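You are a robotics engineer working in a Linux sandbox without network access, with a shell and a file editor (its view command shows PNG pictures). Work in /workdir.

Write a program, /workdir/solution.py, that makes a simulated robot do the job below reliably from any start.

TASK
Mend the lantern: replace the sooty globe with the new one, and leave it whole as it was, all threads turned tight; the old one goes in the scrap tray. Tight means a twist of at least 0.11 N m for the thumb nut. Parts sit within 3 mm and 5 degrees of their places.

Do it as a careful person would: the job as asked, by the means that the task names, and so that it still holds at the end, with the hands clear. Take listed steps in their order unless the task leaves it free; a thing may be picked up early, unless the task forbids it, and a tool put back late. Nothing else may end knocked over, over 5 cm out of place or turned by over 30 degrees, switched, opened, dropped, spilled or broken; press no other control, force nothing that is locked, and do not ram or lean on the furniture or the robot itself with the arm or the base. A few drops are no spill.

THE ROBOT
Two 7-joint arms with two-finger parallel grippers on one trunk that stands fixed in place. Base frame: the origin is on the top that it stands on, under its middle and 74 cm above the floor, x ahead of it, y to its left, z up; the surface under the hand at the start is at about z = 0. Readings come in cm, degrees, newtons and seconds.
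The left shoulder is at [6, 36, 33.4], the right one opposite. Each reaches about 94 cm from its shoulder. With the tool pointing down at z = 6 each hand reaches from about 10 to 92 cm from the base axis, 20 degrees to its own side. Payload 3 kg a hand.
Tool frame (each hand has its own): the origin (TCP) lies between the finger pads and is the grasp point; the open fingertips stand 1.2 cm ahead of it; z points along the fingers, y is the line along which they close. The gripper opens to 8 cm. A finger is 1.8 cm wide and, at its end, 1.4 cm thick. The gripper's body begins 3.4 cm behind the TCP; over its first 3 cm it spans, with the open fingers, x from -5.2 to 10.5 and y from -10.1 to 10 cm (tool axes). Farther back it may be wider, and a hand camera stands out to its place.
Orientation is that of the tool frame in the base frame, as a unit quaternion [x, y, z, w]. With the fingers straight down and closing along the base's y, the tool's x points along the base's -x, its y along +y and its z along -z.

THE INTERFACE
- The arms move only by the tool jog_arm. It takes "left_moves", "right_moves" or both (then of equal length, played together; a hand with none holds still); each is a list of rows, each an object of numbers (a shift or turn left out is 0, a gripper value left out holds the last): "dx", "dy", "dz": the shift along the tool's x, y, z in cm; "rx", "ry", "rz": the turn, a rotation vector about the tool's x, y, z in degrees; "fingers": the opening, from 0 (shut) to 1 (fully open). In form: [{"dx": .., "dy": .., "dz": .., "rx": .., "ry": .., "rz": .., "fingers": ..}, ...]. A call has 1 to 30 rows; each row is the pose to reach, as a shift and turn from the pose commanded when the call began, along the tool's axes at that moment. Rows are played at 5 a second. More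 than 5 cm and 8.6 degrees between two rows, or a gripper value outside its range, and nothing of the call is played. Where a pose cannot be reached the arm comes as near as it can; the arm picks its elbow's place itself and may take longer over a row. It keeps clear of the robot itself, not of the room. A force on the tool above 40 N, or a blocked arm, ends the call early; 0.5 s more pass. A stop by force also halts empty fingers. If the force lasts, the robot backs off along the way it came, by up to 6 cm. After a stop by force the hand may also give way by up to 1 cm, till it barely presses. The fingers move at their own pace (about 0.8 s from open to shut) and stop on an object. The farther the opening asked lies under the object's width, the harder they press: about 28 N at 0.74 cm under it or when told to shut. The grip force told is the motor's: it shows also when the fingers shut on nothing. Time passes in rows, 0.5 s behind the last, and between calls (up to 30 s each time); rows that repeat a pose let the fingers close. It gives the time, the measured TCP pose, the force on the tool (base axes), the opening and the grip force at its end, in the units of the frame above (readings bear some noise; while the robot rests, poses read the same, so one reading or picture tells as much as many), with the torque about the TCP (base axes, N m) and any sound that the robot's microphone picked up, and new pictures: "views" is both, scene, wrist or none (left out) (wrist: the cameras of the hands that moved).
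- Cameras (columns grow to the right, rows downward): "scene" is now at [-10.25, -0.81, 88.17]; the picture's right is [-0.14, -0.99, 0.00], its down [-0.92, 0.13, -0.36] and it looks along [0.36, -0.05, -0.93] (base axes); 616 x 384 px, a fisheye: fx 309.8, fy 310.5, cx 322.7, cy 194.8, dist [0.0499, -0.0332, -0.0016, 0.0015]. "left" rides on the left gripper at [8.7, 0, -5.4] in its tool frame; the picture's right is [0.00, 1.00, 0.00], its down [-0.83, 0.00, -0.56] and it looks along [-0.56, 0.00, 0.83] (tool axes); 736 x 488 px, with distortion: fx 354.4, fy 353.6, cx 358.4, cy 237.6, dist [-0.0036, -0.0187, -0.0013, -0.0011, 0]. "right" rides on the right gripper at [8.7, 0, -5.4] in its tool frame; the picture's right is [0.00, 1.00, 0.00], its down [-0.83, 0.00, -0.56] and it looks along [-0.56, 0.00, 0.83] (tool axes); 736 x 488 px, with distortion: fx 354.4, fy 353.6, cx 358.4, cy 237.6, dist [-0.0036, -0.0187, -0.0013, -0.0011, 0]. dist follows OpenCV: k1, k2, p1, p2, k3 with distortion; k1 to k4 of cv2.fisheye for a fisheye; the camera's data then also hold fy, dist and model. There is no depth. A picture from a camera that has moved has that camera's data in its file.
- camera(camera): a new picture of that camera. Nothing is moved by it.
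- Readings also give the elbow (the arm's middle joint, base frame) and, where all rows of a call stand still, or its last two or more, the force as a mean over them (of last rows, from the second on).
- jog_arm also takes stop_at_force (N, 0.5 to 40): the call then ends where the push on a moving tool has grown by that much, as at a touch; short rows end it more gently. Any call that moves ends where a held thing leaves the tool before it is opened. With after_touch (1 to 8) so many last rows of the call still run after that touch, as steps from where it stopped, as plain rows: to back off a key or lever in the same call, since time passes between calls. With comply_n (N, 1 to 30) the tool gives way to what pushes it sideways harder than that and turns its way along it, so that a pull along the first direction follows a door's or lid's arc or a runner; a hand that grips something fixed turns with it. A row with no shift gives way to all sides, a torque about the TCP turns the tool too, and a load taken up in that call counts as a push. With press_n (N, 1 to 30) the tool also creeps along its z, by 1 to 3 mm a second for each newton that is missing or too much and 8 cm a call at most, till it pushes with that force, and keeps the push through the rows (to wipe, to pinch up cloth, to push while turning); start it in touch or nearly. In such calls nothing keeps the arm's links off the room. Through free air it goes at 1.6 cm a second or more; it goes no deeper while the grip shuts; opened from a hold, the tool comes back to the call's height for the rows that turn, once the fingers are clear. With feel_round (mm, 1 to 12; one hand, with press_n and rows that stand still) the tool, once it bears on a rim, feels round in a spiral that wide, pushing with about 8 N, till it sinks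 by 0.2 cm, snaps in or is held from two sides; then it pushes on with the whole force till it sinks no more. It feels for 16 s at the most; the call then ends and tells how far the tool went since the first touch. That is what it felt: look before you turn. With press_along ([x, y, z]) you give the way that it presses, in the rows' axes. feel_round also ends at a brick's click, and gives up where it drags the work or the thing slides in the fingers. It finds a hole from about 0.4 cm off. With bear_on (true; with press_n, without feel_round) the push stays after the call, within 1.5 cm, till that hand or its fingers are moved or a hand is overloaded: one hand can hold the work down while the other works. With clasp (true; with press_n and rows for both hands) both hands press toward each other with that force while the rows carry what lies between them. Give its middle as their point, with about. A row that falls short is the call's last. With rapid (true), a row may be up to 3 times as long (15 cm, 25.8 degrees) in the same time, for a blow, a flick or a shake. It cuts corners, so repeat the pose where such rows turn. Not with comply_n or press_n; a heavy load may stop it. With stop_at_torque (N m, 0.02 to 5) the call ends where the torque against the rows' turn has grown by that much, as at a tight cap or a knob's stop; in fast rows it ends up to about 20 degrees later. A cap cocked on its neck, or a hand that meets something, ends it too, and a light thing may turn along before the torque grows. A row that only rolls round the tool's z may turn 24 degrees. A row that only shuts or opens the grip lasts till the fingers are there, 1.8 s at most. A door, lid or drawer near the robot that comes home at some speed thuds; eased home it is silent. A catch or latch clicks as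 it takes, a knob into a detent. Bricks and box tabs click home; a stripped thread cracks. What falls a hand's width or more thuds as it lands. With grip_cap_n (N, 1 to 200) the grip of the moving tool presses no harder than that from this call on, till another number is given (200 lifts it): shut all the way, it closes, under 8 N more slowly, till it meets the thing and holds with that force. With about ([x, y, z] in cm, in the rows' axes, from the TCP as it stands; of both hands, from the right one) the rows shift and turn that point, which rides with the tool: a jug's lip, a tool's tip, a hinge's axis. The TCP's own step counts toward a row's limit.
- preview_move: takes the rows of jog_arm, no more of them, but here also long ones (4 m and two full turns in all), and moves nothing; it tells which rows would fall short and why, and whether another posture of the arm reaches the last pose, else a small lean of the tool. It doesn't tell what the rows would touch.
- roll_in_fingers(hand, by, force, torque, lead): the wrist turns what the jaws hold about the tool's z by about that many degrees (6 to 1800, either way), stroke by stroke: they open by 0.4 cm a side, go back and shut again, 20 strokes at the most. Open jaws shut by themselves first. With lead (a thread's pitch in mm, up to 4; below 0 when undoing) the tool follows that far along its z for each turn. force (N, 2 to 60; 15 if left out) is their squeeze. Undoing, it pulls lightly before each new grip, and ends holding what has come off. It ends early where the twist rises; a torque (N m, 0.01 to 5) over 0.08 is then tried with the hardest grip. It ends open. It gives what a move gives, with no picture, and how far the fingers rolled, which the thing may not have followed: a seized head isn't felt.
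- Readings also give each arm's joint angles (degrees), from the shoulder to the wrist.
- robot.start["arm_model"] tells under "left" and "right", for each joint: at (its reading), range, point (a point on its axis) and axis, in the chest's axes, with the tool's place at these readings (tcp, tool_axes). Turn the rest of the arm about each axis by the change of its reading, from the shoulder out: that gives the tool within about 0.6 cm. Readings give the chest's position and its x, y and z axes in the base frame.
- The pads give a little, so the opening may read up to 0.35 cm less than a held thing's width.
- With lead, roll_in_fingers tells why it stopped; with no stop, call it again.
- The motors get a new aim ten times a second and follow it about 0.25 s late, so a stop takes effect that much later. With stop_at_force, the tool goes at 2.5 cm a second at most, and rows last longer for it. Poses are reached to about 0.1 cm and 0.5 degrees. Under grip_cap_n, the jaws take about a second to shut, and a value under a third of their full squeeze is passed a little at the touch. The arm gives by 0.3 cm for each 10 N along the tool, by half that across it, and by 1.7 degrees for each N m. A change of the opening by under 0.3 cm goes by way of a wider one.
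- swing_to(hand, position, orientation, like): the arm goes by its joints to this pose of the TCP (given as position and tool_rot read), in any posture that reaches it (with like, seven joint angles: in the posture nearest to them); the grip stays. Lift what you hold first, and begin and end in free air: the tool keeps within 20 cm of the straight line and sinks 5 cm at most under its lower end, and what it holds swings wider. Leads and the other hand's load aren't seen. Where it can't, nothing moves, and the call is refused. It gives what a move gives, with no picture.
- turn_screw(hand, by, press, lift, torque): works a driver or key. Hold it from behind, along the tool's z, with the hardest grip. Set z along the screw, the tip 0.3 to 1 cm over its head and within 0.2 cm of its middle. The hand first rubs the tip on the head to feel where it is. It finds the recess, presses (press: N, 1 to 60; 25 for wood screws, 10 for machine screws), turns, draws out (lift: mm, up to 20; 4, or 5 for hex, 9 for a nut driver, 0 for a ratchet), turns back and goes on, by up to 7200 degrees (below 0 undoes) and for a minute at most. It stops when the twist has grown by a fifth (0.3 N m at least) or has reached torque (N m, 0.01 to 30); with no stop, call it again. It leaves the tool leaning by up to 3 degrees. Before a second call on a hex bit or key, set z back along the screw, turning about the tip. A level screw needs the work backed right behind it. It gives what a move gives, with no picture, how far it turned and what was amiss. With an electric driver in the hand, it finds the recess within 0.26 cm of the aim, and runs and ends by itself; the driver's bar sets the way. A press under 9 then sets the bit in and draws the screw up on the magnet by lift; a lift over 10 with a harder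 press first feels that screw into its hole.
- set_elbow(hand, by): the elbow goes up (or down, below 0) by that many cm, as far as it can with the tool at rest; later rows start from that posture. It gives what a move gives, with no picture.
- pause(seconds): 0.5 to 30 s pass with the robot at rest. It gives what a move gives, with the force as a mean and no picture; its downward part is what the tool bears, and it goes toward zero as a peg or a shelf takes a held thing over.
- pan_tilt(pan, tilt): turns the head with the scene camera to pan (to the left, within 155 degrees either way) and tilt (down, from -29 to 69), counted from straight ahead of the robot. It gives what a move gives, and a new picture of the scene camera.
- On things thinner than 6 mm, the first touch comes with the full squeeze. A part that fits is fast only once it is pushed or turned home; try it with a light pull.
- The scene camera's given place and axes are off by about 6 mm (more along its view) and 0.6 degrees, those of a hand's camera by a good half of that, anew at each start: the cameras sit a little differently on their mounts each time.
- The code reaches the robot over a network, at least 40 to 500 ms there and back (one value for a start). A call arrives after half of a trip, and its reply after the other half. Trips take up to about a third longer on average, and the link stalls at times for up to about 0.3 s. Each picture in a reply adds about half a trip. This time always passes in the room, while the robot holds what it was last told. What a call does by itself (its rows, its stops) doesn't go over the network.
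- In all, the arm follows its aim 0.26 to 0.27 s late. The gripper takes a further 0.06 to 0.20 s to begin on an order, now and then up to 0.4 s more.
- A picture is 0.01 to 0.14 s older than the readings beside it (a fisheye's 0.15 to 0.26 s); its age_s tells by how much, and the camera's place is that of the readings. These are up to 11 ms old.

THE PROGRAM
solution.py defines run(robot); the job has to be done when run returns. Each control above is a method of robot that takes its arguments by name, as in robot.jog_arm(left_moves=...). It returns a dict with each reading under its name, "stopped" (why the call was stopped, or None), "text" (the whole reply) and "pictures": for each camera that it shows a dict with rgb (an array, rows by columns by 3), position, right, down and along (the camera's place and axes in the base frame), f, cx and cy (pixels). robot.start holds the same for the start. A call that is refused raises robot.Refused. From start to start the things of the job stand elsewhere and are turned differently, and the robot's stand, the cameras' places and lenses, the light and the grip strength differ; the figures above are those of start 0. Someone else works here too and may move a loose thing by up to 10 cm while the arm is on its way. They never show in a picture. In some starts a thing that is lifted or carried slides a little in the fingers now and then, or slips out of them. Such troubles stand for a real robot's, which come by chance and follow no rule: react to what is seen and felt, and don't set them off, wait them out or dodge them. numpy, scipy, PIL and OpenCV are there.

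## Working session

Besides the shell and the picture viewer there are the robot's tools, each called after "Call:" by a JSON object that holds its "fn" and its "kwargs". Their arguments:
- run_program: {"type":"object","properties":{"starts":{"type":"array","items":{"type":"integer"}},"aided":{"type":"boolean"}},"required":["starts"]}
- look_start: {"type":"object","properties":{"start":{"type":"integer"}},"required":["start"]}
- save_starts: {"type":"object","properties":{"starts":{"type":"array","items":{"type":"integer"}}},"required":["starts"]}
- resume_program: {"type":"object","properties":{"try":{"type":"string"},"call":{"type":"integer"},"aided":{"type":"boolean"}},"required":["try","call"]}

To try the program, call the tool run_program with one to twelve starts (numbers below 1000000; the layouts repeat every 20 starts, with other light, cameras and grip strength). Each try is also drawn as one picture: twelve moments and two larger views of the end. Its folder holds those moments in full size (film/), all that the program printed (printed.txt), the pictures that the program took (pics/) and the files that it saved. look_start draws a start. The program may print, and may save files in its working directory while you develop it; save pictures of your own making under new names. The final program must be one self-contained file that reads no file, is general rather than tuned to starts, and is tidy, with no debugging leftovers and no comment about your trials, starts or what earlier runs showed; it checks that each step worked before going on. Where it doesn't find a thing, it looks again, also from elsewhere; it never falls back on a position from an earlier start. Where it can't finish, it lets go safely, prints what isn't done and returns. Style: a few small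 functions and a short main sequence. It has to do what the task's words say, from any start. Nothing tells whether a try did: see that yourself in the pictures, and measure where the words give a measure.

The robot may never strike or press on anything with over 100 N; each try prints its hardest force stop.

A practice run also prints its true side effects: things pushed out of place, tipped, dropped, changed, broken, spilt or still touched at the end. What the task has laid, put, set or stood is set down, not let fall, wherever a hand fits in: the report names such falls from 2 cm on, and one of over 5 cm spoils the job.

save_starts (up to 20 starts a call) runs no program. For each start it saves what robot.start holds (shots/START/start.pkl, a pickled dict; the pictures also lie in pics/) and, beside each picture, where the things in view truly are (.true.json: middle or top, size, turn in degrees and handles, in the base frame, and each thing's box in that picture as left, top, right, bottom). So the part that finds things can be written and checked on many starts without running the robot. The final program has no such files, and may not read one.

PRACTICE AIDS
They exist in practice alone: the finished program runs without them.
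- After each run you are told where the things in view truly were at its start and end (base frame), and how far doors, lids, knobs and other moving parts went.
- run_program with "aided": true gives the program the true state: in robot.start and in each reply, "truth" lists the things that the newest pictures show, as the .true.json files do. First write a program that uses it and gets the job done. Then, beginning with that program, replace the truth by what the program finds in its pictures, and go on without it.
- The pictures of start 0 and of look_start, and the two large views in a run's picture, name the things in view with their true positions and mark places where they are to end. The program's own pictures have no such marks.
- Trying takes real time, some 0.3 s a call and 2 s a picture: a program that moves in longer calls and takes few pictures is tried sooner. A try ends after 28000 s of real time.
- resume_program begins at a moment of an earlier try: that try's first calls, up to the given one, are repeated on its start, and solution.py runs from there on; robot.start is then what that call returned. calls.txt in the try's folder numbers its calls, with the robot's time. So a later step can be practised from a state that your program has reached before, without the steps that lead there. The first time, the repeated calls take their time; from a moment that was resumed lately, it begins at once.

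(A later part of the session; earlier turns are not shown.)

```bash
cd /workdir; grep -n "Setback\|heard\|refused\|preview\|out of reach\|False" runs/012_*/printed.txt | cut -c1-260; echo; grep -v "sight v\|open<regrip\|close_on<regrip" runs/012_start14/printed.txt | cut -c1-175 | sed -n '40,200p'
```

```text
runs/012_start0/printed.txt:167:Setback: the hood is no longer between the fingers.
runs/012_start0/printed.txt:172:      sight v28 call 131 tray False score 0.14 [ 27. -12.   0.] true [ 26.4 -11.7   0. ]
runs/012_start0/printed.txt:436:Setback: the nut doesn't get tight.
runs/012_start0/printed.txt:469:Setback: the nut doesn't get tight.
runs/012_start0/printed.txt:502:Setback: the nut doesn't get tight.
runs/012_start14/printed.txt:425:Setback: the nut doesn't get tight.
runs/012_start14/printed.txt:458:Setback: the nut doesn't get tight.
runs/012_start14/printed.txt:491:Setback: the nut doesn't get tight.
runs/012_start14/printed.txt:524:Setback: the nut doesn't get tight.
runs/012_start14/printed.txt:557:Setback: the nut doesn't get tight.
runs/012_start5/printed.txt:387:Setback: the nut doesn't get tight.
runs/012_start5/printed.txt:427:Setback: the nut doesn't get tight.

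        mount [-0.13 -0.19  0.54  0.31  0.1   0.09]
 29   62.1 r calibrate<look_over      p[37.37  0.6  26.98] F[-0.2 -0.6 -0.3] Mz-0.01 w8.02 q7 -89 
        fit look_over v[8, 9, 10] lantern [37.39  0.57  0.    0.    0.  ] seen 0.25 err [-0.01 -0.03 -0.05] tilt 0 yaw -124.0
        fit look_over v[8, 9, 10] hood [37.38  0.57 16.1   0.    0.  ] seen 0.73 err [-0.02 -0.03  0.  ] tilt 0 yaw -124.0
        fit look_over v[8, 9, 10] nut [37.37  0.58 19.29  0.    0.  ] seen 0.59 err [-0.03 -0.02 -0.06] tilt 0 yaw -124.0
        mount [-0.09 -0.04  0.58  0.58  0.16  0.2 ]
 31   65.5 r calibrate<look_over      p[37.42  0.6  24.49] F[-0.6  0.  -0.5] Mz0.02 w8.02 q7 -40 
        fit look_over v[8, 9, 10, 11] lantern [37.36  0.58  0.    0.    0.  ] seen 0.26 err [-0.04 -0.02 -0.05] tilt 0 yaw -124.0
        fit look_over v[8, 9, 10, 11] hood [37.38  0.59 16.1   0.    0.  ] seen 0.70 err [-0.02 -0.01  0.  ] tilt 0 yaw -124.0
        fit look_over v[8, 9, 10, 11] nut [37.38  0.6  19.29  0.    0.  ] seen 0.65 err [-0.02 -0.   -0.06] tilt 0 yaw -124.0
        mount [-0.11 -0.04  0.57  0.54  0.19  0.31]
 33   67.5 r open<free_hands          p[37.42  0.61 24.5 ] F[-0.1  0.4  0.1] Mz-0.04 w8.02 q7 -40 
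 34   69.2 r rise<free_hands          p[37.42  0.64 35.97] F[ 0.  -0.2 -0.3] Mz-0.01 w8.02 q7 -40 
   choose right 0 [('nut', np.float64(6.0))]
 35   70.7 r open<reach_for           p[37.42  0.64 35.94] F[-0.2  0.7  0.2] Mz0.0 w8.02 q7 -40 
 36   71.8 r swing<<genexpr>          p[37.41  0.55 36.05] F[ 0.1 -0.5 -1. ] Mz-0.04 w8.02 q7 -40 
 38   73.0 r approach<reach_for       p[37.41  0.55 36.04] F[0.6 0.2 0.5] Mz-0.01 w8.02 q7 -40 
 40   75.3 r approach<reach_for       p[37.38  0.69 25.3 ] F[ 0.6 -0.8  0.5] Mz-0.02 w8.02 q7 -40 
 42   77.1 r open<reach_for           p[37.38  0.69 25.31] F[0.3 0.  0.5] Mz0.01 w4.59 q7 -40 
 43   78.2 r reach_for<take_off       p[37.38  0.58 23.77] F[ 1.1  0.3 -0.7] Mz0.03 w4.59 q7 -40 
 44   80.7 r reach_for<take_off       p[37.41  0.64 20.67] F[-0.5 -0.4 -0.7] Mz0.01 w4.59 q7 -40 
 46   84.4 r roll<regrip_nut          p[37.42  0.6  20.75] F[ 0.1  0.8 -0.2] Mz0.01 w4.23 q7 99 
        fit regrip_nut v[14] nut [37.41  0.65 19.26  0.    0.  ] seen 0.78 err [ 0.01  0.05 -0.09] tilt 0 yaw -124.0
 48   85.9 r regrip_nut<unscrew       p[37.42  0.6  20.75] F[ 0.5 -0.1  0.1] Mz-0.01 w4.23 q7 99 
 50   91.7 r roll<unscrew             p[37.52  0.74 20.54] F[ 1.6 -1.3 15.9] Mz-0.03 w2.49 q7 59 
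 51   96.0 r roll<unscrew             p[37.55  0.76 20.57] F[1.7 1.8 8.2] Mz0.02 w2.49 q7 -189 
 53  101.2 r roll<regrip_nut          p[37.34  0.63 20.05] F[-0.1 -0.8  0. ] Mz0.03 w4.18 q7 100 
        fit regrip_nut v[15] nut [37.56  0.75 19.34  0.    0.  ] seen 0.92 err [ 0.06  0.05 -0.01] tilt 0 yaw 162.0
 55  102.7 r regrip_nut<unscrew       p[37.61  0.79 20.81] F[ 0.2 -0.5  0.4] Mz-0.03 w4.18 q7 99 
 57  108.5 r roll<unscrew             p[37.71  0.81 20.57] F[-4.1 -5.3 15.2] Mz-0.05 w2.54 q7 59 
 58  112.8 r roll<unscrew             p[37.66  0.76 20.59] F[-1.6 -3.3 11.3] Mz0.0 w2.54 q7 -189 
 60  118.0 r roll<regrip_nut          p[37.64  0.77 20.12] F[-0.1  0.2  0.6] Mz0.02 w4.22 q7 99 
        fit regrip_nut v[16] nut [37.67  0.77 19.41  0.    0.  ] seen 0.95 err [-0.03  0.07 -0.04] tilt 0 yaw 91.0
 62  119.5 r regrip_nut<unscrew       p[37.64  0.82 20.89] F[-0.4 -0.3  0.7] Mz-0.01 w4.22 q7 98 
 64  125.8 r roll<unscrew             p[37.82  0.98 20.85] F[3.  2.5 9.2] Mz0.04 w2.49 q7 -189 
 66  131.1 r roll<regrip_nut          p[37.61  0.79 20.31] F[0.  0.  0.4] Mz0.0 w4.19 q7 99 
        fit regrip_nut v[17] nut [37.79  0.98 19.5   0.    0.  ] seen 0.92 err [-0.01  0.08 -0.05] tilt 0 yaw 13.0
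 68  132.6 r regrip_nut<unscrew       p[37.73  0.97 20.94] F[ 0.  -0.4 -0.2] Mz-0.03 w4.19 q7 99 
 70  138.8 r roll<unscrew             p[37.87  1.01 20.99] F[-0.1 -2.4  9.3] Mz0.0 w2.55 q7 -189 
 72  144.2 r roll<regrip_nut          p[37.75  1.05 20.54] F[ 1.7 -0.4  0.3] Mz0.02 w4.23 q7 99 
        fit regrip_nut v[18] nut [37.84  0.97 19.58  0.    0.  ] seen 0.89 err [ 0.04  0.07 -0.07] tilt 0 yaw -58.0
 74  145.6 r regrip_nut<unscrew       p[37.76  0.98 21.05] F[-0.5 -0.3 -0.9] Mz-0.02 w4.23 q7 99 
 76  151.9 r roll<unscrew             p[37.9   1.02 21.02] F[0.5 0.2 8.1] Mz0.0 w2.47 q7 -189 
 78  157.1 r roll<regrip_nut          p[37.85  0.99 20.58] F[-0.1  0.1 -0.5] Mz0.01 w4.17 q7 99 
        fit regrip_nut v[19] nut [37.88  0.98 19.65  0.    0.  ] seen 0.83 err [-0.02  0.08  0.  ] tilt 0 yaw -136.0
 80  158.6 r regrip_nut<unscrew       p[37.85  0.96 21.09] F[0.2 0.2 0.1] Mz0.01 w4.17 q7 99 
 82  164.7 r roll<unscrew             p[37.9   0.99 21.13] F[ 0.3 -3.6  9.4] Mz0.0 w2.51 q7 -189 
 84  170.0 r roll<regrip_nut          p[37.86  0.91 20.72] F[ 0.  -0.3  0.1] Mz-0.01 w4.24 q7 99 
        fit regrip_nut v[20] nut [37.92  0.99 19.72  0.    0.  ] seen 0.84 err [ 0.02 -0.01 -0.03] tilt 0 yaw 152.0
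 86  171.4 r regrip_nut<unscrew       p[37.85  1.   21.12] F[-0.7 -0.3  0.1] Mz0.01 w4.24 q7 99 
 88  178.3 r roll<unscrew             p[37.93  1.   21.04] F[-2.8 -3.3  9.1] Mz0.0 w2.49 q7 -189 
 90  183.5 r roll<regrip_nut          p[37.86  0.92 20.62] F[-0.7  0.   0.3] Mz0.02 w4.15 q7 100 
        fit regrip_nut v[21] nut [37.93  1.02 19.81  0.    0.  ] seen 0.86 err [ 0.03  0.02 -0.04] tilt 0 yaw 74.0
 92  185.0 r regrip_nut<unscrew       p[37.98  1.02 21.22] F[-0.2  0.2  1. ] Mz-0.04 w4.15 q7 99 
 94  191.3 r roll<unscrew             p[38.07  1.06 21.19] F[-2.2 -3.3  8.8] Mz-0.01 w2.49 q7 -189 
 96  196.5 r roll<regrip_nut          p[37.99  1.   20.75] F[-0.1 -0.9  0.3] Mz0.01 w4.22 q7 100 
        fit regrip_nut v[22] nut [37.97  0.96 19.87  0.    0.  ] seen 0.86 err [-0.03  0.06  0.02] tilt 0 yaw 3.0
 98  198.0 r regrip_nut<unscrew       p[37.97  0.9  21.38] F[-0.4  0.7  0.1] Mz-0.02 w4.22 q7 99 
100  204.1 r roll<unscrew             p[38.05  0.96 21.23] F[-2.  -2.   9.5] Mz-0.02 w2.47 q7 -189 
102  209.3 r roll<regrip_nut          p[37.98  0.85 20.79] F[-0.9 -0.3  0. ] Mz-0.04 w4.2 q7 99 
        fit regrip_nut v[23] nut [38.06  1.02 19.86  0.    0.  ] seen 0.84 err [0.06 0.02 0.01] tilt 0 yaw -76.0
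104  210.8 r regrip_nut<unscrew       p[37.95  1.08 21.31] F[-0.7  0.1 -0.2] Mz-0.01 w4.2 q7 99 
106  213.9 r lift<take_off            p[38.04  1.05 22.63] F[ 0.7 -0.4 -1. ] Mz0.04 w2.54 q7 98 
107  216.3 r rise<go_over             p[38.2   0.99 35.91] F[-0.4  0.3 -0.8] Mz-0.03 w2.54 q7 95 
108  221.1 r swing<<genexpr>          p[20.02  8.04 35.98] F[0.2 0.6 0. ] Mz-0.03 w2.54 q7 -51 
110  224.3 r set_down<set_aside       p[19.98  7.93  5.29] F[ 0.1  0.  -0.2] Mz0.0 w2.54 q7 -48 
        fit pose_in_hand v[24] nut [19.88  8.01  3.86  0.21  0.28] seen 0.84 err [-0.02  0.01 -0.09] tilt 0 yaw 95.0
112  225.8 r set_down<set_aside       p[20.07  7.85  4.62] F[0.2 0.  0.7] Mz0.0 w2.54 q7 -48 
113  228.1 r set_down<set_aside       p[20.1   7.98  1.93] F[-0.6  0.6  0. ] Mz-0.03 w2.54 q7 -47 
114  230.4 r set_down<set_aside       p[20.12  7.96  1.39] F[ 0.3  0.8 -0.2] Mz0.01 w2.54 q7 -47 stopped in row 8 (right hand): the force on the tool changed by as much as was
115  231.5 r open<let_go              p[20.13  7.95  1.38] F[-0.1  0.1  0.1] Mz0.04 w4.6 q7 -47 
116  233.2 r let_go<set_down          p[20.12  7.93  6.28] F[0.7 1.1 0.6] Mz-0.02 w4.6 q7 -47 
118  235.2 r open<free_hands          p[20.13  7.97  6.37] F[-0.1 -0.2  0.6] Mz-0.01 w7.98 q7 -47 
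119  238.1 r rise<free_hands          p[20.16  7.96 36.04] F[-0.7  0.5 -0.3] Mz0.0 w7.98 q7 -50 
   choose right 0 [('hood', np.float64(6.0))]
120  239.9 r open<reach_for           p[20.12  7.96 36.04] F[-0.1  0.6 -0.3] Mz0.0 w7.98 q7 -50 
121  241.6 r swing<<genexpr>          p[38.18  1.02 35.94] F[ 0.3  0.2 -0.6] Mz-0.03 w7.98 q7 -40 
123  242.9 r approach<reach_for       p[38.08  1.01 36.05] F[-0.4  0.7  0.4] Mz0.01 w7.98 q7 -40 
125  245.3 r approach<reach_for       p[38.08  0.9  23.62] F[0.5 0.3 0.9] Mz0.02 w7.98 q7 -40 
127  246.9 r open<reach_for           p[38.07  0.9  23.63] F[-0.7  0.7 -0.2] Mz0.02 w5.54 q7 -40 
128  248.0 r reach_for<take_off       p[38.1   0.93 22.22] F[-0.1  0.   0.2] Mz-0.02 w5.54 q7 -40 
129  250.5 r reach_for<take_off       p[38.1   0.9  19.25] F[-0.3 -0.9 -0.2] Mz0.01 w5.54 q7 -40 
130  253.2 r close_on<take_off        p[38.09  0.89 19.25] F[ 1.2  0.6 -0.1] Mz0.01 w3.13 q7 -40 
131  256.6 r lift<take_off            p[38.08  0.9  24.23] F[-0.7  0.5 -0.7] Mz-0.03 w3.13 q7 -40 
132  258.8 r rise<go_over             p[38.08  0.97 35.96] F[-0.3 -0.8  0.4] Mz0.04 w3.13 q7 -40 
133  260.9 r swing<<genexpr>          p[ 37.96 -16.02  35.96] F[-0.3  0.8  0.7] Mz-0.02 w3.13 q7 -10 
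135  264.0 r set_down<set_aside       p[ 37.9  -16.01   7.12] F[ 1.1  0.2 -0.9] Mz-0.01 w3.13 q7 -9 
        fit pose_in_hand v[28] hood [ 37.95 -15.97   3.93  -0.14   0.15] seen 0.99 err [-0.05  0.03 -0.07] tilt 0 yaw -161.0
137  265.5 r set_down<set_aside       p[ 37.92 -15.99   6.39] F[-0.6 -0.2 -0.7] Mz0.03 w3.13 q7 -9 
138  267.8 r set_down<set_aside       p[ 37.96 -16.08   3.66] F[-0.1  0.3  0.3] Mz0.02 w3.13 q7 -8 
139  270.0 r set_down<set_aside       p[ 38.   -16.08   3.14] F[ 0.5  0.2 -1.1] Mz0.03 w3.12 q7 -8 stopped in row 7 (right hand): the force on the tool changed by as much as w
140  271.3 r open<let_go              p[ 38.   -16.08   3.14] F[ 0.1 -0.3  0. ] Mz0.01 w5.51 q7 -8 
141  273.0 r let_go<set_down          p[ 37.97 -16.06   8.11] F[-0.3 -0.2 -0.3] Mz-0.03 w5.51 q7 -9 
143  274.8 r open<free_hands          p[ 37.97 -16.05   8.1 ] F[-0.6  0.1 -0.4] Mz0.01 w7.99 q7 -9 
144  277.7 r rise<free_hands          p[ 37.76 -16.29  36.13] F[-0.4 -0.1  1.1] Mz-0.01 w7.99 q7 -12 
   choose right 45 [('sooty globe', np.float64(5.9)), ('tray', np.float64(5.5))]
145  282.4 r open<reach_for           p[ 37.76 -16.28  36.13] F[-0.3 -0.3 -1.3] Mz0.0 w7.99 q7 -12 
146  285.2 r swing<<genexpr>          p[38.03  0.9  36.  ] F[-0.9 -0.2  0.2] Mz-0.01 w7.99 q7 0 
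148  286.6 r approach<reach_for       p[38.03  0.9  36.01] F[ 0.2 -0.7 -0.9] Mz-0.03 w7.99 q7 0 
150  289.2 r approach<reach_for       p[38.03  0.78 20.11] F[0.1 1.1 0.6] Mz0.01 w7.99 q7 1 
152  290.8 r reach_for<scrap          p[38.09  0.95 18.64] F[-0.4 -0.3 -0.6] Mz0.0 w7.99 q7 1 
153  293.3 r reach_for<scrap          p[38.06  0.96 15.54] F[-0.8  0.2  0.6] Mz0.03 w7.99 q7 1 
154  295.6 r close_on<scrap           p[38.06  0.96 15.54] F[ 0.4 -0.5 -0.1] Mz-0.04 w5.53 q7 1 
155  302.1 r lift<scrap               p[38.07  0.95 26.39] F[ 0.2 -0.4 -0.8] Mz-0.01 w5.53 q7 1 
156  303.8 r rise<go_over             p[38.    0.91 35.73] F[-0.7 -0.4 -1.3] Mz-0.04 w5.53 q7 1 
157  306.8 r swing<<genexpr>          p[ 19.03 -22.01  36.03] F[-0.3 -0.8  0.5] Mz0.0 w5.53 q7 -0 
159  308.7 r approach<scrap           p[ 25.99 -14.53  35.81] F[ 0.3 -0.4 -1.2] Mz-0.06 w5.53 q7 -0 
161  311.0 r scrap<_run_code          p[ 19.87 -23.13  35.98] F[ 0.  0. -1.] Mz0.0 w5.53 q7 -2 
162  313.7 r set_down<scrap           p[ 20.11 -23.25   9.73] F[0.5 0.1 0.3] Mz0.03 w5.53 q7 -1 
        fit pose_in_hand v[33] sooty globe [ 20.06 -23.28   4.03   0.     0.  ] seen 0.28 err [-0.04  0.02 -0.57] tilt 0 yaw -117.0
164  315.1 r set_down<scrap           p[ 20.11 -23.06   9.43] F[ 0.9  0.9 -0.5] Mz-0.01 w5.53 q7 -1 
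165  317.4 r set_down<scrap           p[ 19.99 -22.9    6.63] F[-0.1  0.6 -1. ] Mz-0.01 w5.53 q7 -1 
166  320.8 r set_down<scrap           p[ 19.96 -22.83   5.53] F[-0.2  0.5  0.3] Mz0.0 w5.53 q7 -0 stopped in row 13 (right hand): the force on the tool changed by as much as w
167  322.0 r open<let_go              p[ 19.96 -22.83   5.52] F[ 0.6 -0.1 -0.3] Mz-0.02 w7.99 q7 -0 
168  323.7 r let_go<set_down          p[ 19.84 -22.93  10.53] F[-0.4 -0.5  0.2] Mz0.0 w7.99 q7 -1 
170  325.0 r open<free_hands          p[ 19.85 -22.92  10.52] F[ 0.5 -0.3 -0.4] Mz0.0 w7.99 q7 -1 
171  327.7 r rise<free_hands          p[ 19.94 -22.87  36.01] F[ 0.3  0.4 -0.2] Mz-0.02 w7.99 q7 -3 
   choose right 45 [('new globe', np.float64(5.7)), ('lantern', np.float64(5.9))]
172  332.1 r open<reach_for           p[ 19.95 -22.87  36.01] F[-0.7 -0.1  0.5] Mz0.02 w7.99 q7 -3 
173  336.0 r swing<<genexpr>          p[26.17 24.02 35.95] F[-1.4  0.2 -1. ] Mz-0.01 w7.99 q7 48 
175  337.3 r approach<reach_for       p[26.25 24.03 35.99] F[-0.4 -0.3  0.6] Mz0.04 w7.99 q7 48 
177  339.7 r approach<reach_for       p[25.93 23.47 22.75] F[-0.4 -0.3 -0.3] Mz0.02 w7.99 q7 40 
179  342.1 r approach<reach_for       p[25.86 23.59  9.68] F[0.2 0.7 0. ] Mz-0.04 w7.99 q7 34 
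181  343.7 r reach_for<put_on         p[25.88 23.51  8.2 ] F[ 0.1 -0.7  0.3] Mz0.01 w7.99 q7 34 
182  346.2 r reach_for<put_on         p[25.87 23.43  5.3 ] F[-0.6  0.3  1.4] Mz-0.01 w7.99 q7 33 
183  348.5 r close_on<put_on          p[25.88 23.44  5.31] F[ 0.  -1.3  1.1] Mz0.0 w5.59 q7 33 
184  350.0 r lift<put_on              p[25.84 23.47  6.23] F[-0.4  0.5 -0.9] Mz0.0 w5.59 q7 34 
185  352.9 r rise<go_over             p[25.68 23.34 36.03] F[-0.2  0.5  0. ] Mz0.02 w5.59 q7 47 
186  355.2 r swing<<genexpr>          p[38.03  0.85 36.02] F[-0.3 -0.4 -0.5] Mz-0.02 w5.59 q7 1 
188  356.5 r approach<seat            p[38.02  0.85 36.01] F[ 0.3  0.4 -0.6] Mz0.0 w5.59 q7 1 
190  358.5 r approach<seat            p[38.08  0.67 27.77] F[-0.1  0.7 -0.2] Mz-0.01 w5.59 q7 0 
192  360.1 r thread_on<seat           p[38.07  0.77 27.88] F[-0.2 -0.8 -0.9] Mz-0.01 w5.59 q7 0 
        fit pose_in_hand v[40] new globe [38.1   0.82 22.55  0.36 -0.16] seen 0.58 err [ 0.    0.02 -0.05] tilt 0 yaw -66.0
194  361.5 r thread_on<seat           p[38.    0.84 27.05] F[-0.6 -0.2 -0.3] Mz0.03 w5.59 q7 0 
195  367.6 r thread_on<seat           p[37.99  0.92 16.93] F[ 0.5  0.4 -1.5] Mz0.01 w5.59 q7 1 
196  369.9 r thread_on<seat           p[38.    0.89 16.27] F[-0.2 -0.7 -1.1] Mz-0.02 w5.59 q7 1 
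197  371.0 r seat<put_on              p[38.    0.91 16.09] F[ 0.  -0.5 -0.2] Mz0.03 w5.59 q7 1 
198  373.6 r seat<put_on              p[38.    1.01 15.7 ] F[ 0.2 -0.8  0.8] Mz-0.01 w5.59 q7 1 stopped in row 9 (right hand): the force on the tool changed by as much as was 
199  374.9 r open<let_go              p[38.01  1.02 15.69] F[ 0.6 -1.1  0. ] Mz0.05 w7.99 q7 1 
200  376.6 r let_go<seat              p[38.02  0.95 20.81] F[-0.2  0.3 -0.5] Mz-0.02 w7.99 q7 1 
202  377.9 r open<free_hands          p[38.02  0.95 20.8 ] F[0.6 0.  0.1] Mz0.04 w7.99 q7 1 
203  380.0 r rise<free_hands          p[37.93  1.   36.1 ] F[-0.9 -0.7 -0.4] Mz0.0 w7.99 q7 1 
   choose right 0 [('hood', np.float64(4.3)), ('lantern', np.float64(6.0))]
204  382.5 r open<reach_for           p[37.94  1.   36.08] F[-0.3 -0.7  0.5] Mz0.02 w7.99 q7 1 
205  385.3 r swing<<genexpr>          p[ 38.02 -16.14  35.97] F[-0.5 -0.1 -0.3] Mz-0.04 w7.99 q7 -10 
207  386.6 r approach<reach_for       p[ 38.03 -16.12  35.97] F[ 0.4 -0.1 -0.2] Mz-0.01 w7.99 q7 -10 
209  388.9 r approach<reach_for       p[ 37.94 -15.92  21.76] F[-0.4  0.  -0.1] Mz-0.01 w7.99 q7 -10 
211  391.3 r approach<reach_for       p[ 37.95 -16.07   7.64] F[0.8 0.3 0.6] Mz0.0 w7.99 q7 -9 
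213  394.6 r rise<go_over             p[ 37.99 -16.11  35.94] F[-0.7  0.2  0.6] Mz0.0 w7.99 q7 -10 
214  396.4 r swing<<genexpr>          p[ 41.67 -20.74  36.  ] F[0.1 0.4 0.2] Mz0.0 w7.99 q7 10 
216  397.6 r approach<reach_for       p[ 41.64 -20.73  36.  ] F[-0.1 -0.3  0.5] Mz0.02 w7.99 q7 10 
218  399.9 r approach<reach_for       p[ 41.55 -20.76  21.75] F[ 1.1  0.3 -0.2] Mz0.01 w7.99 q7 10 
220  402.2 r approach<reach_for       p[ 41.75 -20.79   7.53] F[0.4 0.2 0.2] Mz0.0 w7.99 q7 10 
222  404.6 r open<reach_for           p[ 41.74 -20.79   7.53] F[0.9 0.6 1.1] Mz0.03 w5.48 q7 10 
223  405.7 r reach_for<put_on         p[ 41.7  -20.79   6.14] F[ 0.6 -0.1 -0.2] Mz-0.02 w5.48 q7 10 
224  408.2 r reach_for<put_on         p[ 41.71 -20.66   3.21] F[-0.5 -0.4  0.4] Mz0.01 w5.48 q7 11 
225  410.6 r close_on<put_on          p[ 41.72 -20.66   3.22] F[0.  0.2 0. ] Mz-0.02 w3.11 q7 11 
226  412.1 r lift<put_on              p[ 41.67 -20.68   4.19] F[-0.5 -0.3 -0.8] Mz-0.02 w3.11 q7 11 
227  415.2 r rise<go_over             p[ 41.83 -20.7   36.  ] F[-0.2 -0.4  0.2] Mz-0.02 w3.11 q7 10 
228  417.6 r swing<<genexpr>          p[37.99  0.89 35.97] F[ 0.  -0.8 -0.3] Mz-0.02 w3.11 q7 -40 
230  418.8 r approach<seat            p[38.01  0.85 35.98] F[-0.6 -0.4 -0.3] Mz-0.01 w3.11 q7 -40 
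```

View /workdir/runs/012_start14/film.png

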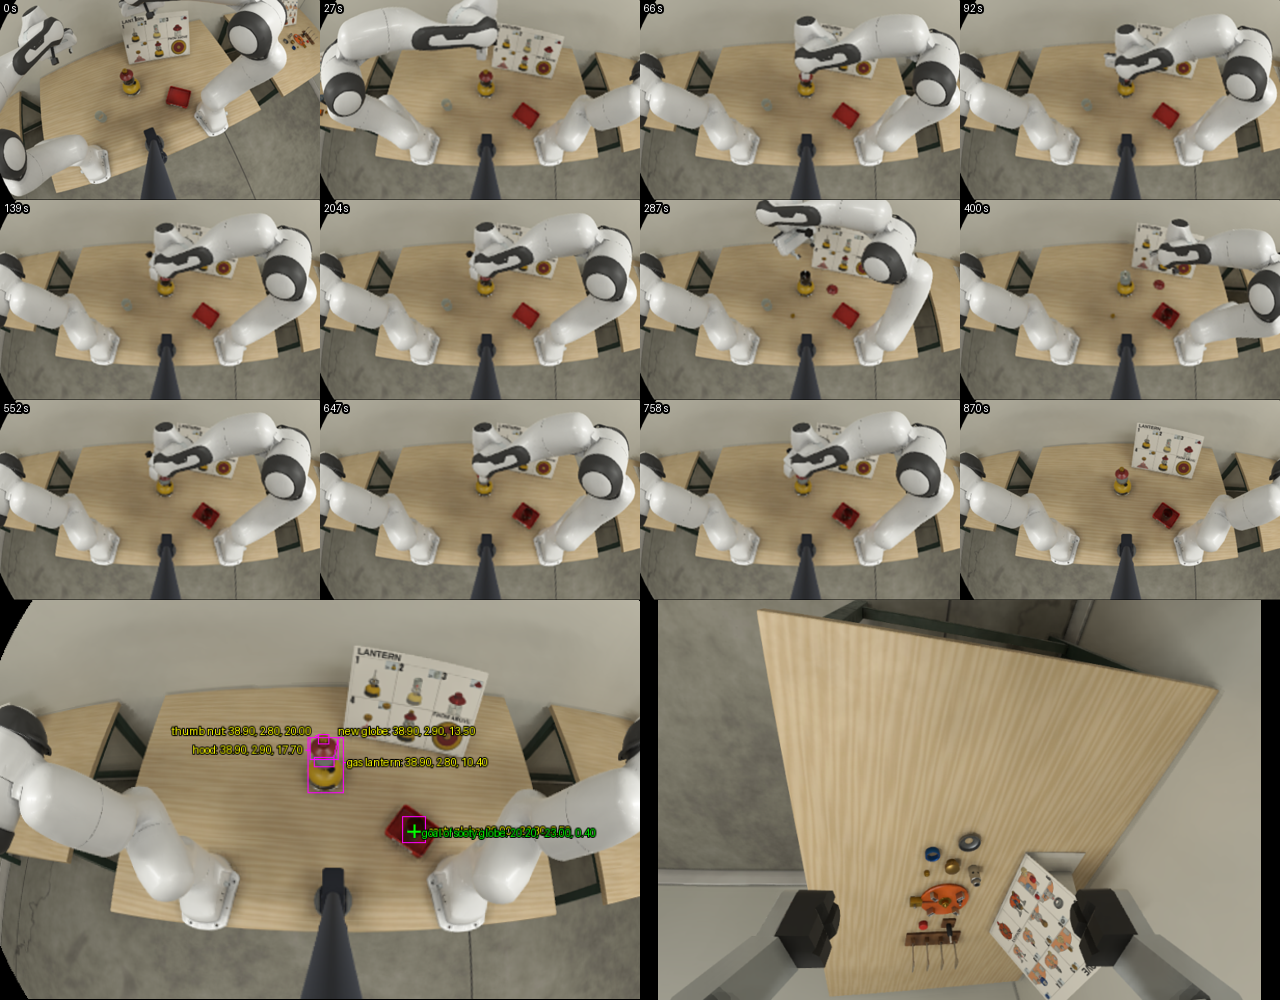

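```bash
cd /workdir; grep -v "sight v\|open<regrip\|close_on<regrip" runs/012_start14/printed.txt | cut -c1-150 | sed -n '201,330p'
```

```text
232  421.0 r approach<seat            p[38.12  0.81 25.65] F[ 0.3 -1.2 -0.5] Mz-0.02 w3.11 q7 -40 
235  423.8 r roll<measure_axis        p[38.01  0.93 25.8 ] F[ 0.1 -0.6 -1.6] Mz0.02 w3.11 q7 -130 
237  426.0 r roll<measure_axis        p[38.02  0.9  25.73] F[-0.5  0.4 -0.2] Mz-0.03 w3.11 q7 -40 
        fit seat v[50, 51] lantern [37.99  0.88  0.    0.    0.  ] seen 0.28 err [-0.01 -0.12 -0.05] tilt 0 yaw -115.0
238  427.1 r thread_on<seat           p[38.   0.8 25.8] F[ 0.5 -0.4  0. ] Mz-0.01 w3.11 q7 -40 
        fit pose_in_hand v[52] hood [38.    0.72 22.54 -0.47  0.14] seen 1.00 err [ 0.   -0.08 -0.06] tilt 0 yaw -82.0
240  428.6 r thread_on<seat           p[38.    0.94 24.92] F[ 0.  -0.2 -0.7] Mz0.01 w3.11 q7 -40 
241  430.3 r thread_on<seat           p[38.04  0.96 23.48] F[-0.5  0.  -0.8] Mz-0.01 w3.11 q7 -40 
242  432.8 r thread_on<seat           p[37.91  0.93 22.71] F[ 0.3 -1.  -0.3] Mz0.0 w3.11 q7 -40 
243  436.1 r seat<put_on              p[37.99  0.94 19.83] F[ 0.6  0.4 -0.2] Mz0.0 w3.11 q7 -40 
244  438.6 r seat<put_on              p[37.94  0.94 19.33] F[ 0.9  0.7 -0.4] Mz0.0 w3.11 q7 -40 stopped in row 9 (right hand): the force on the tool c
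245  439.9 r open<let_go              p[37.93  0.94 19.32] F[ 0.1 -0.1  0.3] Mz0.01 w5.51 q7 -40 
246  441.6 r let_go<seat              p[37.98  0.96 24.29] F[-0.1 -0.6 -0.7] Mz0.0 w5.51 q7 -40 
248  443.2 r open<free_hands          p[37.98  0.96 24.27] F[-0.2  0.2 -0.7] Mz0.02 w7.98 q7 -40 
249  444.9 r rise<free_hands          p[38.08  1.01 36.22] F[0.3 0.2 0.7] Mz0.03 w7.98 q7 -41 
   choose right 0 [('nut', np.float64(3.4)), ('lantern', np.float64(6.0))]
250  448.1 r open<reach_for           p[38.08  1.02 36.2 ] F[-0.4 -1.3 -0.7] Mz-0.01 w7.98 q7 -41 
251  450.3 r swing<<genexpr>          p[20.05  8.01 36.06] F[-0.2  0.7  0.5] Mz0.01 w7.98 q7 -50 
253  451.6 r approach<reach_for       p[20.1   8.   36.05] F[ 0.3  0.4 -0.1] Mz-0.01 w7.98 q7 -50 
255  454.5 r approach<reach_for       p[20.02  7.8  21.02] F[-0.2 -0.4  0.3] Mz0.0 w7.98 q7 -50 
257  457.3 r approach<reach_for       p[20.15  8.07  5.77] F[ 0.1  0.7 -0.4] Mz-0.01 w7.98 q7 -49 
259  460.0 r open<reach_for           p[20.14  8.04  5.81] F[0.2 0.7 0.2] Mz0.0 w4.62 q7 -49 
260  461.1 r reach_for<put_on         p[20.13  8.04  4.27] F[-0.2  0.1  1.1] Mz-0.02 w4.62 q7 -49 
261  463.6 r reach_for<put_on         p[20.14  8.03  1.42] F[-0.6  0.8  0.8] Mz0.03 w4.62 q7 -48 
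262  465.1 r close_on<put_on          p[20.14  8.03  1.42] F[-0.1  0.4 -0.8] Mz-0.01 w2.52 q7 -48 
263  466.6 r lift<put_on              p[20.14  8.03  2.55] F[-0.1  0.4 -0.1] Mz0.0 w2.52 q7 -48 
264  469.9 r rise<go_over             p[20.03  8.08 36.01] F[ 0.6 -0.3 -0.2] Mz0.03 w2.52 q7 -50 
265  471.8 r swing<<genexpr>          p[38.04  0.86 35.96] F[ 0.   0.  -0.2] Mz0.05 w2.52 q7 -40 
267  473.0 r approach<seat            p[37.99  0.9  35.98] F[0.  0.8 0.1] Mz-0.01 w2.52 q7 -40 
269  475.2 r approach<seat            p[37.93  0.92 24.35] F[ 0.1 -0.3 -0.8] Mz0.01 w2.52 q7 -40 
272  478.0 r roll<measure_axis        p[37.96  0.92 24.19] F[ 0.5 -0.6 -0.7] Mz0.03 w2.52 q7 -130 
274  480.3 r roll<measure_axis        p[37.98  0.87 24.15] F[0.2 0.4 0. ] Mz-0.04 w2.52 q7 -40 
        fit seat v[59, 60] lantern [38.02  0.89  0.    0.    0.  ] seen 0.28 err [ 0.02 -0.11 -0.05] tilt 0 yaw -115.0
275  481.5 r thread_on<seat           p[38.01  0.87 24.13] F[-0.3 -0.2 -0.4] Mz-0.02 w2.52 q7 -40 
        fit pose_in_hand v[61] nut [38.03  0.88 22.64  0.02  0.04] seen 0.81 err [ 0.03 -0.02 -0.11] tilt 0 yaw 62.0
277  483.0 r thread_on<seat           p[38.01  0.87 23.09] F[-0.1 -0.5 -0.4] Mz-0.03 w2.52 q7 -40 
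278  484.3 r thread_on<seat           p[38.08  0.81 22.48] F[-0.5  0.1  0.1] Mz0.02 w2.52 q7 -40 
279  486.6 r thread_on<seat           p[38.07  0.88 21.78] F[-0.3 -0.3  0. ] Mz0.02 w2.52 q7 -40 
280  487.7 r seat<put_on              p[38.08  0.88 21.79] F[-0.8 -0.3 -0.5] Mz0.02 w2.52 q7 -40 
281  489.8 r seat<put_on              p[37.98  0.89 21.33] F[-0.2 -0.9 -1.4] Mz0.01 w2.52 q7 -40 stopped in row 7 (right hand): the force on the tool 
282  490.9 r open<let_go              p[37.98  0.9  21.33] F[ 0.6 -0.2 -0.3] Mz-0.03 w4.63 q7 -40 
283  492.6 r let_go<seat              p[37.97  0.84 26.39] F[-0.2 -1.1 -0.3] Mz0.0 w4.63 q7 -40 
   choose right 0 [('nut', np.float64(6.0))]
285  495.0 r open<reach_for           p[37.96  0.84 26.38] F[ 0.1  0.1 -0.5] Mz0.03 w8.03 q7 -40 
286  496.7 r rise<go_over             p[37.93  0.81 35.94] F[ 0.1 -0.2 -0.2] Mz0.0 w8.03 q7 -40 
287  497.8 r swing<<genexpr>          p[37.93  0.91 36.03] F[ 0.3 -0.6 -0.7] Mz0.01 w8.03 q7 -40 
289  499.1 r approach<reach_for       p[37.96  0.88 36.02] F[0.1 0.8 1. ] Mz-0.03 w8.03 q7 -40 
291  501.2 r approach<reach_for       p[37.9   0.88 26.  ] F[ 0.4 -0.7 -0.6] Mz0.0 w8.03 q7 -40 
293  503.1 r open<reach_for           p[37.9   0.89 26.01] F[-0.2  0.7 -0.6] Mz0.0 w4.62 q7 -40 
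294  504.2 r reach_for<tighten        p[37.99  0.75 24.5 ] F[ 0.1  1.2 -0.2] Mz-0.03 w4.62 q7 -40 
295  506.7 r reach_for<tighten        p[38.04  0.89 21.2 ] F[-0.2  0.   0.2] Mz0.01 w4.62 q7 -40 
297  510.4 r roll<regrip_nut          p[38.05  0.96 21.25] F[-0.2  0.2 -0.2] Mz0.0 w4.19 q7 -189 
        fit regrip_nut v[65] nut [38.06  0.97 19.89  0.    0.  ] seen 0.80 err [0.06 0.07 0.04] tilt 0 yaw 62.0
299  511.9 r regrip_nut<screw_tight   p[38.05  1.06 21.37] F[0.  0.4 0.4] Mz-0.02 w4.19 q7 -189 
301  518.2 r roll<screw_tight         p[38.04  1.15 21.09] F[-4.2 -0.9  9.7] Mz0.03 w2.49 q7 99 
303  523.4 r roll<regrip_nut          p[38.1   1.   20.63] F[-0.8  0.5  0.8] Mz-0.02 w4.18 q7 -189 
        fit regrip_nut v[66] nut [38.06  1.18 19.77  0.    0.  ] seen 0.81 err [ 0.06  0.08 -0.08] tilt 0 yaw 144.0
305  524.8 r regrip_nut<screw_tight   p[38.1   1.2  21.21] F[ 1.2 -0.2 -0.7] Mz0.0 w4.18 q7 -189 
307  531.1 r roll<screw_tight         p[38.1   1.27 21.06] F[-3.3 -0.9  7.3] Mz-0.01 w2.54 q7 99 
309  536.3 r roll<regrip_nut          p[38.08  1.23 20.71] F[ 0.1 -0.3  0.1] Mz-0.01 w4.2 q7 -189 
        fit regrip_nut v[67] nut [38.07  1.19 19.69  0.    0.  ] seen 0.81 err [ 0.07 -0.01 -0.06] tilt 0 yaw -146.0
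311  537.8 r regrip_nut<screw_tight   p[38.08  1.19 21.13] F[-0.2 -0.9 -0.1] Mz0.02 w4.2 q7 -189 
313  544.1 r roll<screw_tight         p[38.05  1.31 20.88] F[-2.9  0.6  8.5] Mz0.03 w2.46 q7 100 
315  549.4 r roll<regrip_nut          p[38.05  1.25 20.4 ] F[-0.6  1.2 -0.6] Mz-0.04 w4.19 q7 -189 
        fit regrip_nut v[68] nut [38.08  1.26 19.64  0.    0.  ] seen 0.83 err [ 0.08 -0.04 -0.01] tilt 0 yaw -65.0
317  550.8 r regrip_nut<screw_tight   p[38.14  1.22 21.08] F[-0.1 -0.5  0. ] Mz0.0 w4.19 q7 -190 
319  557.1 r roll<screw_tight         p[38.05  1.32 20.93] F[-4.6 -0.2 10.5] Mz-0.04 w2.53 q7 99 
321  562.4 r roll<regrip_nut          p[38.1   1.23 20.39] F[ 0.3  0.8 -0.1] Mz-0.01 w4.23 q7 -189 
        fit regrip_nut v[69] nut [38.1   1.29 19.54  0.    0.  ] seen 0.78 err [ 0.   -0.01 -0.01] tilt 0 yaw 6.0
323  563.8 r regrip_nut<screw_tight   p[38.11  1.24 21.12] F[ 0.1 -0.4 -0.1] Mz0.02 w4.23 q7 -189 
325  569.9 r roll<screw_tight         p[38.06  1.37 20.9 ] F[-4.7  0.2 11.3] Mz-0.02 w2.51 q7 99 
327  575.1 r roll<regrip_nut          p[38.12  1.26 20.39] F[ 1.   0.2 -0.6] Mz-0.01 w4.21 q7 -189 
        fit regrip_nut v[70] nut [38.13  1.32 19.46  0.    0.  ] seen 0.89 err [ 0.03  0.02 -0.09] tilt 0 yaw 85.0
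329  576.6 r regrip_nut<screw_tight   p[38.11  1.37 20.98] F[-0.6  0.2 -0.2] Mz-0.01 w4.21 q7 -189 
331  582.9 r roll<screw_tight         p[38.05  1.39 20.82] F[-3.3 -3.3  9.8] Mz0.0 w2.51 q7 99 
333  588.1 r roll<regrip_nut          p[38.03  1.32 20.4 ] F[0.  1.1 0.5] Mz-0.01 w4.22 q7 -189 
        fit regrip_nut v[71] nut [38.17  1.38 19.4   0.    0.  ] seen 0.86 err [ 0.07  0.08 -0.05] tilt 0 yaw 156.0
335  589.6 r regrip_nut<screw_tight   p[38.2   1.37 20.93] F[-0.2 -0.6 -0.1] Mz0.01 w4.22 q7 -189 
337  595.9 r roll<screw_tight         p[38.2   1.58 20.63] F[-2.8  1.2  9.6] Mz0.01 w2.46 q7 99 
339  601.1 r roll<regrip_nut          p[38.26  1.35 20.17] F[0.1 0.9 0.1] Mz0.02 w4.2 q7 -189 
        fit regrip_nut v[72] nut [38.3   1.53 19.34  0.    0.  ] seen 0.84 err [ 0.1   0.03 -0.01] tilt 0 yaw -124.0
341  602.6 r regrip_nut<screw_tight   p[38.26  1.53 20.82] F[-0.5  0.3  0.2] Mz0.02 w4.2 q7 -189 
343  605.9 r roll<screw_tight         p[38.29  1.55 20.75] F[-3.8 -2.3 10. ] Mz-0.01 w2.54 q7 -126 
344  608.4 r roll<screw_tight         p[38.27  1.58 20.53] F[-0.8  0.2  1.7] Mz0.0 w2.51 q7 -101 stopped in row 9 (right hand): the torque grew by the
345  611.1 r roll<screw_tight         p[38.28  1.69 20.55] F[-4.5 -2.3 15.6] Mz0.02 w2.51 q7 -97 
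346  613.8 r roll<screw_tight         p[38.3   1.71 20.55] F[-3.9 -2.3 16.3] Mz0.05 w2.51 q7 -92 
347  616.5 r roll<screw_tight         p[38.31  1.72 20.55] F[-4.1 -0.3 13.8] Mz0.03 w2.51 q7 -88 
348  619.2 r roll<screw_tight         p[38.33  1.74 20.51] F[-3.9  0.9 15.6] Mz0.09 w2.51 q7 -84 
349  621.9 r roll<screw_tight         p[38.36  1.74 20.51] F[-1.8 -0.8 15.2] Mz0.06 w2.51 q7 -80 
350  624.6 r roll<screw_tight         p[38.36  1.74 20.51] F[-2.4 -0.7 14.6] Mz0.09 w2.51 q7 -76 
351  627.3 r roll<screw_tight         p[38.36  1.74 20.5 ] F[-2.2 -1.3 15.7] Mz0.09 w2.51 q7 -73 
352  630.0 r roll<screw_tight         p[38.36  1.74 20.5 ] F[-1.2 -1.4 15.7] Mz0.09 w2.51 q7 -69 
Setback: the nut doesn't get tight.
353  631.7 r open<free_hands          p[38.37  1.72 20.5 ] F[-0.5  0.1  0.8] Mz-0.01 w8.01 q7 -68 
354  633.8 r rise<free_hands          p[38.28  1.61 36.02] F[ 0.   0.3 -0.9] Mz0.02 w8.01 q7 -73 
   choose right 0 [('nut', np.float64(6.0))]
355  635.2 r open<reach_for           p[38.29  1.61 36.01] F[0.6 0.  0.1] Mz-0.02 w8.01 q7 -73 
356  637.0 r swing<<genexpr>          p[38.3   1.54 36.02] F[ 0.2 -0.6 -0.3] Mz0.0 w8.01 q7 -40 
358  638.3 r approach<reach_for       p[38.3   1.54 36.01] F[0.7 0.3 0.1] Mz0.0 w8.01 q7 -40 
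360  640.5 r approach<reach_for       p[38.42  1.82 25.31] F[ 0.1 -0.4  0. ] Mz0.01 w8.01 q7 -40 
362  642.3 r open<reach_for           p[38.41  1.82 25.3 ] F[ 0.3  0.4 -0.4] Mz0.0 w4.63 q7 -40 
363  643.4 r reach_for<tighten        p[38.37  1.72 23.77] F[-0.1  0.4 -0.3] Mz0.0 w4.63 q7 -40 
364  645.9 r reach_for<tighten        p[38.31  1.7  20.67] F[ 0.3  0.  -0.6] Mz-0.03 w4.63 q7 -40 
366  649.8 r roll<regrip_nut          p[38.37  1.77 20.66] F[-1.2  0.6 -0.5] Mz-0.02 w4.2 q7 -189 
        fit regrip_nut v[75] nut [38.39  1.81 19.29  0.    0.  ] seen 0.83 err [ 0.09  0.01 -0.06] tilt 0 yaw 113.0
368  651.2 r regrip_nut<screw_tight   p[38.4   1.82 20.78] F[-0.2  0.   0.7] Mz0.01 w4.2 q7 -189 
370  654.7 r roll<screw_tight         p[38.46  1.9  20.53] F[-0.1 -0.8 -0.6] Mz0.0 w2.49 q7 -177 stopped in row 6 (right hand): the torque grew by the
371  657.4 r roll<screw_tight         p[38.5   2.07 20.52] F[-2.7 -1.1 15.2] Mz0.06 w2.49 q7 -173 
372  660.1 r roll<screw_tight         p[38.53  2.07 20.52] F[-3.4  1.4 14.8] Mz0.02 w2.49 q7 -170 
373  662.8 r roll<screw_tight         p[38.55  2.07 20.53] F[-4.2 -1.3 14. ] Mz0.08 w2.49 q7 -166 
374  665.5 r roll<screw_tight         p[38.55  2.06 20.53] F[-1.  -1.4 15.7] Mz0.08 w2.49 q7 -161 
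375  668.2 r roll<screw_tight         p[38.56  2.05 20.53] F[-1.  -1.2 14.6] Mz0.08 w2.49 q7 -157 
376  670.9 r roll<screw_tight         p[38.57  2.04 20.53] F[-2.  -1.  15.1] Mz0.04 w2.49 q7 -153 
377  673.6 r roll<screw_tight         p[38.58  2.04 20.53] F[-1.4 -1.5 14.3] Mz0.0 w2.49 q7 -149 
378  676.4 r roll<screw_tight         p[38.58  2.03 20.53] F[-2.1 -2.  17.2] Mz0.08 w2.49 q7 -145 
Setback: the nut doesn't get tight.
379  678.3 r open<free_hands          p[38.57  2.02 20.51] F[-0.3 -0.4  1.2] Mz-0.03 w8.01 q7 -145 
380  680.4 r rise<free_hands          p[38.55  1.83 35.78] F[ 0.8 -0.3  0.1] Mz-0.01 w8.01 q7 -147 
   choose right 0 [('nut', np.float64(6.0))]
381  681.9 r open<reach_for           p[38.55  1.84 35.77] F[ 0.9 -0.1  0.2] Mz0.02 w8.01 q7 -147 
382  685.5 r swing<<genexpr>          p[38.39  1.79 35.96] F[ 0.8 -0.1  1.1] Mz0.01 w8.01 q7 -40 
384  686.8 r approach<reach_for       p[38.39  1.8  35.95] F[-0.4 -0.3 -0.5] Mz0.01 w8.01 q7 -40 
386  688.9 r approach<reach_for       p[38.61  1.97 25.38] F[ 0.   0.8 -1.2] Mz0.0 w8.01 q7 -40 
388  690.7 r open<reach_for           p[38.61  1.97 25.39] F[ 0.4  0.2 -0.6] Mz0.05 w4.6 q7 -40 
389  691.8 r reach_for<tighten        p[38.46  1.83 23.72] F[0.6 0.3 0.3] Mz0.0 w4.6 q7 -40 
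390  694.3 r reach_for<tighten        p[38.38  2.   20.74] F[-0.6  0.  -0.5] Mz-0.02 w4.6 q7 -40 
392  697.5 r roll<regrip_nut          p[38.29  1.94 20.65] F[0.2 0.6 0.2] Mz-0.01 w4.22 q7 -189 
        fit regrip_nut v[78] nut [38.48  1.97 19.27  0.    0.  ] seen 0.80 err [ 0.08 -0.03 -0.08] tilt 0 yaw 62.0
394  699.0 r regrip_nut<screw_tight   p[38.4   1.96 20.64] F[-0.1  0.   0. ] Mz0.02 w4.22 q7 -189 
396  702.2 r roll<screw_tight         p[38.42  2.09 20.54] F[-1.9  0.2  0.2] Mz0.02 w2.52 q7 -184 stopped in row 6 (right hand): the torque grew by th
```

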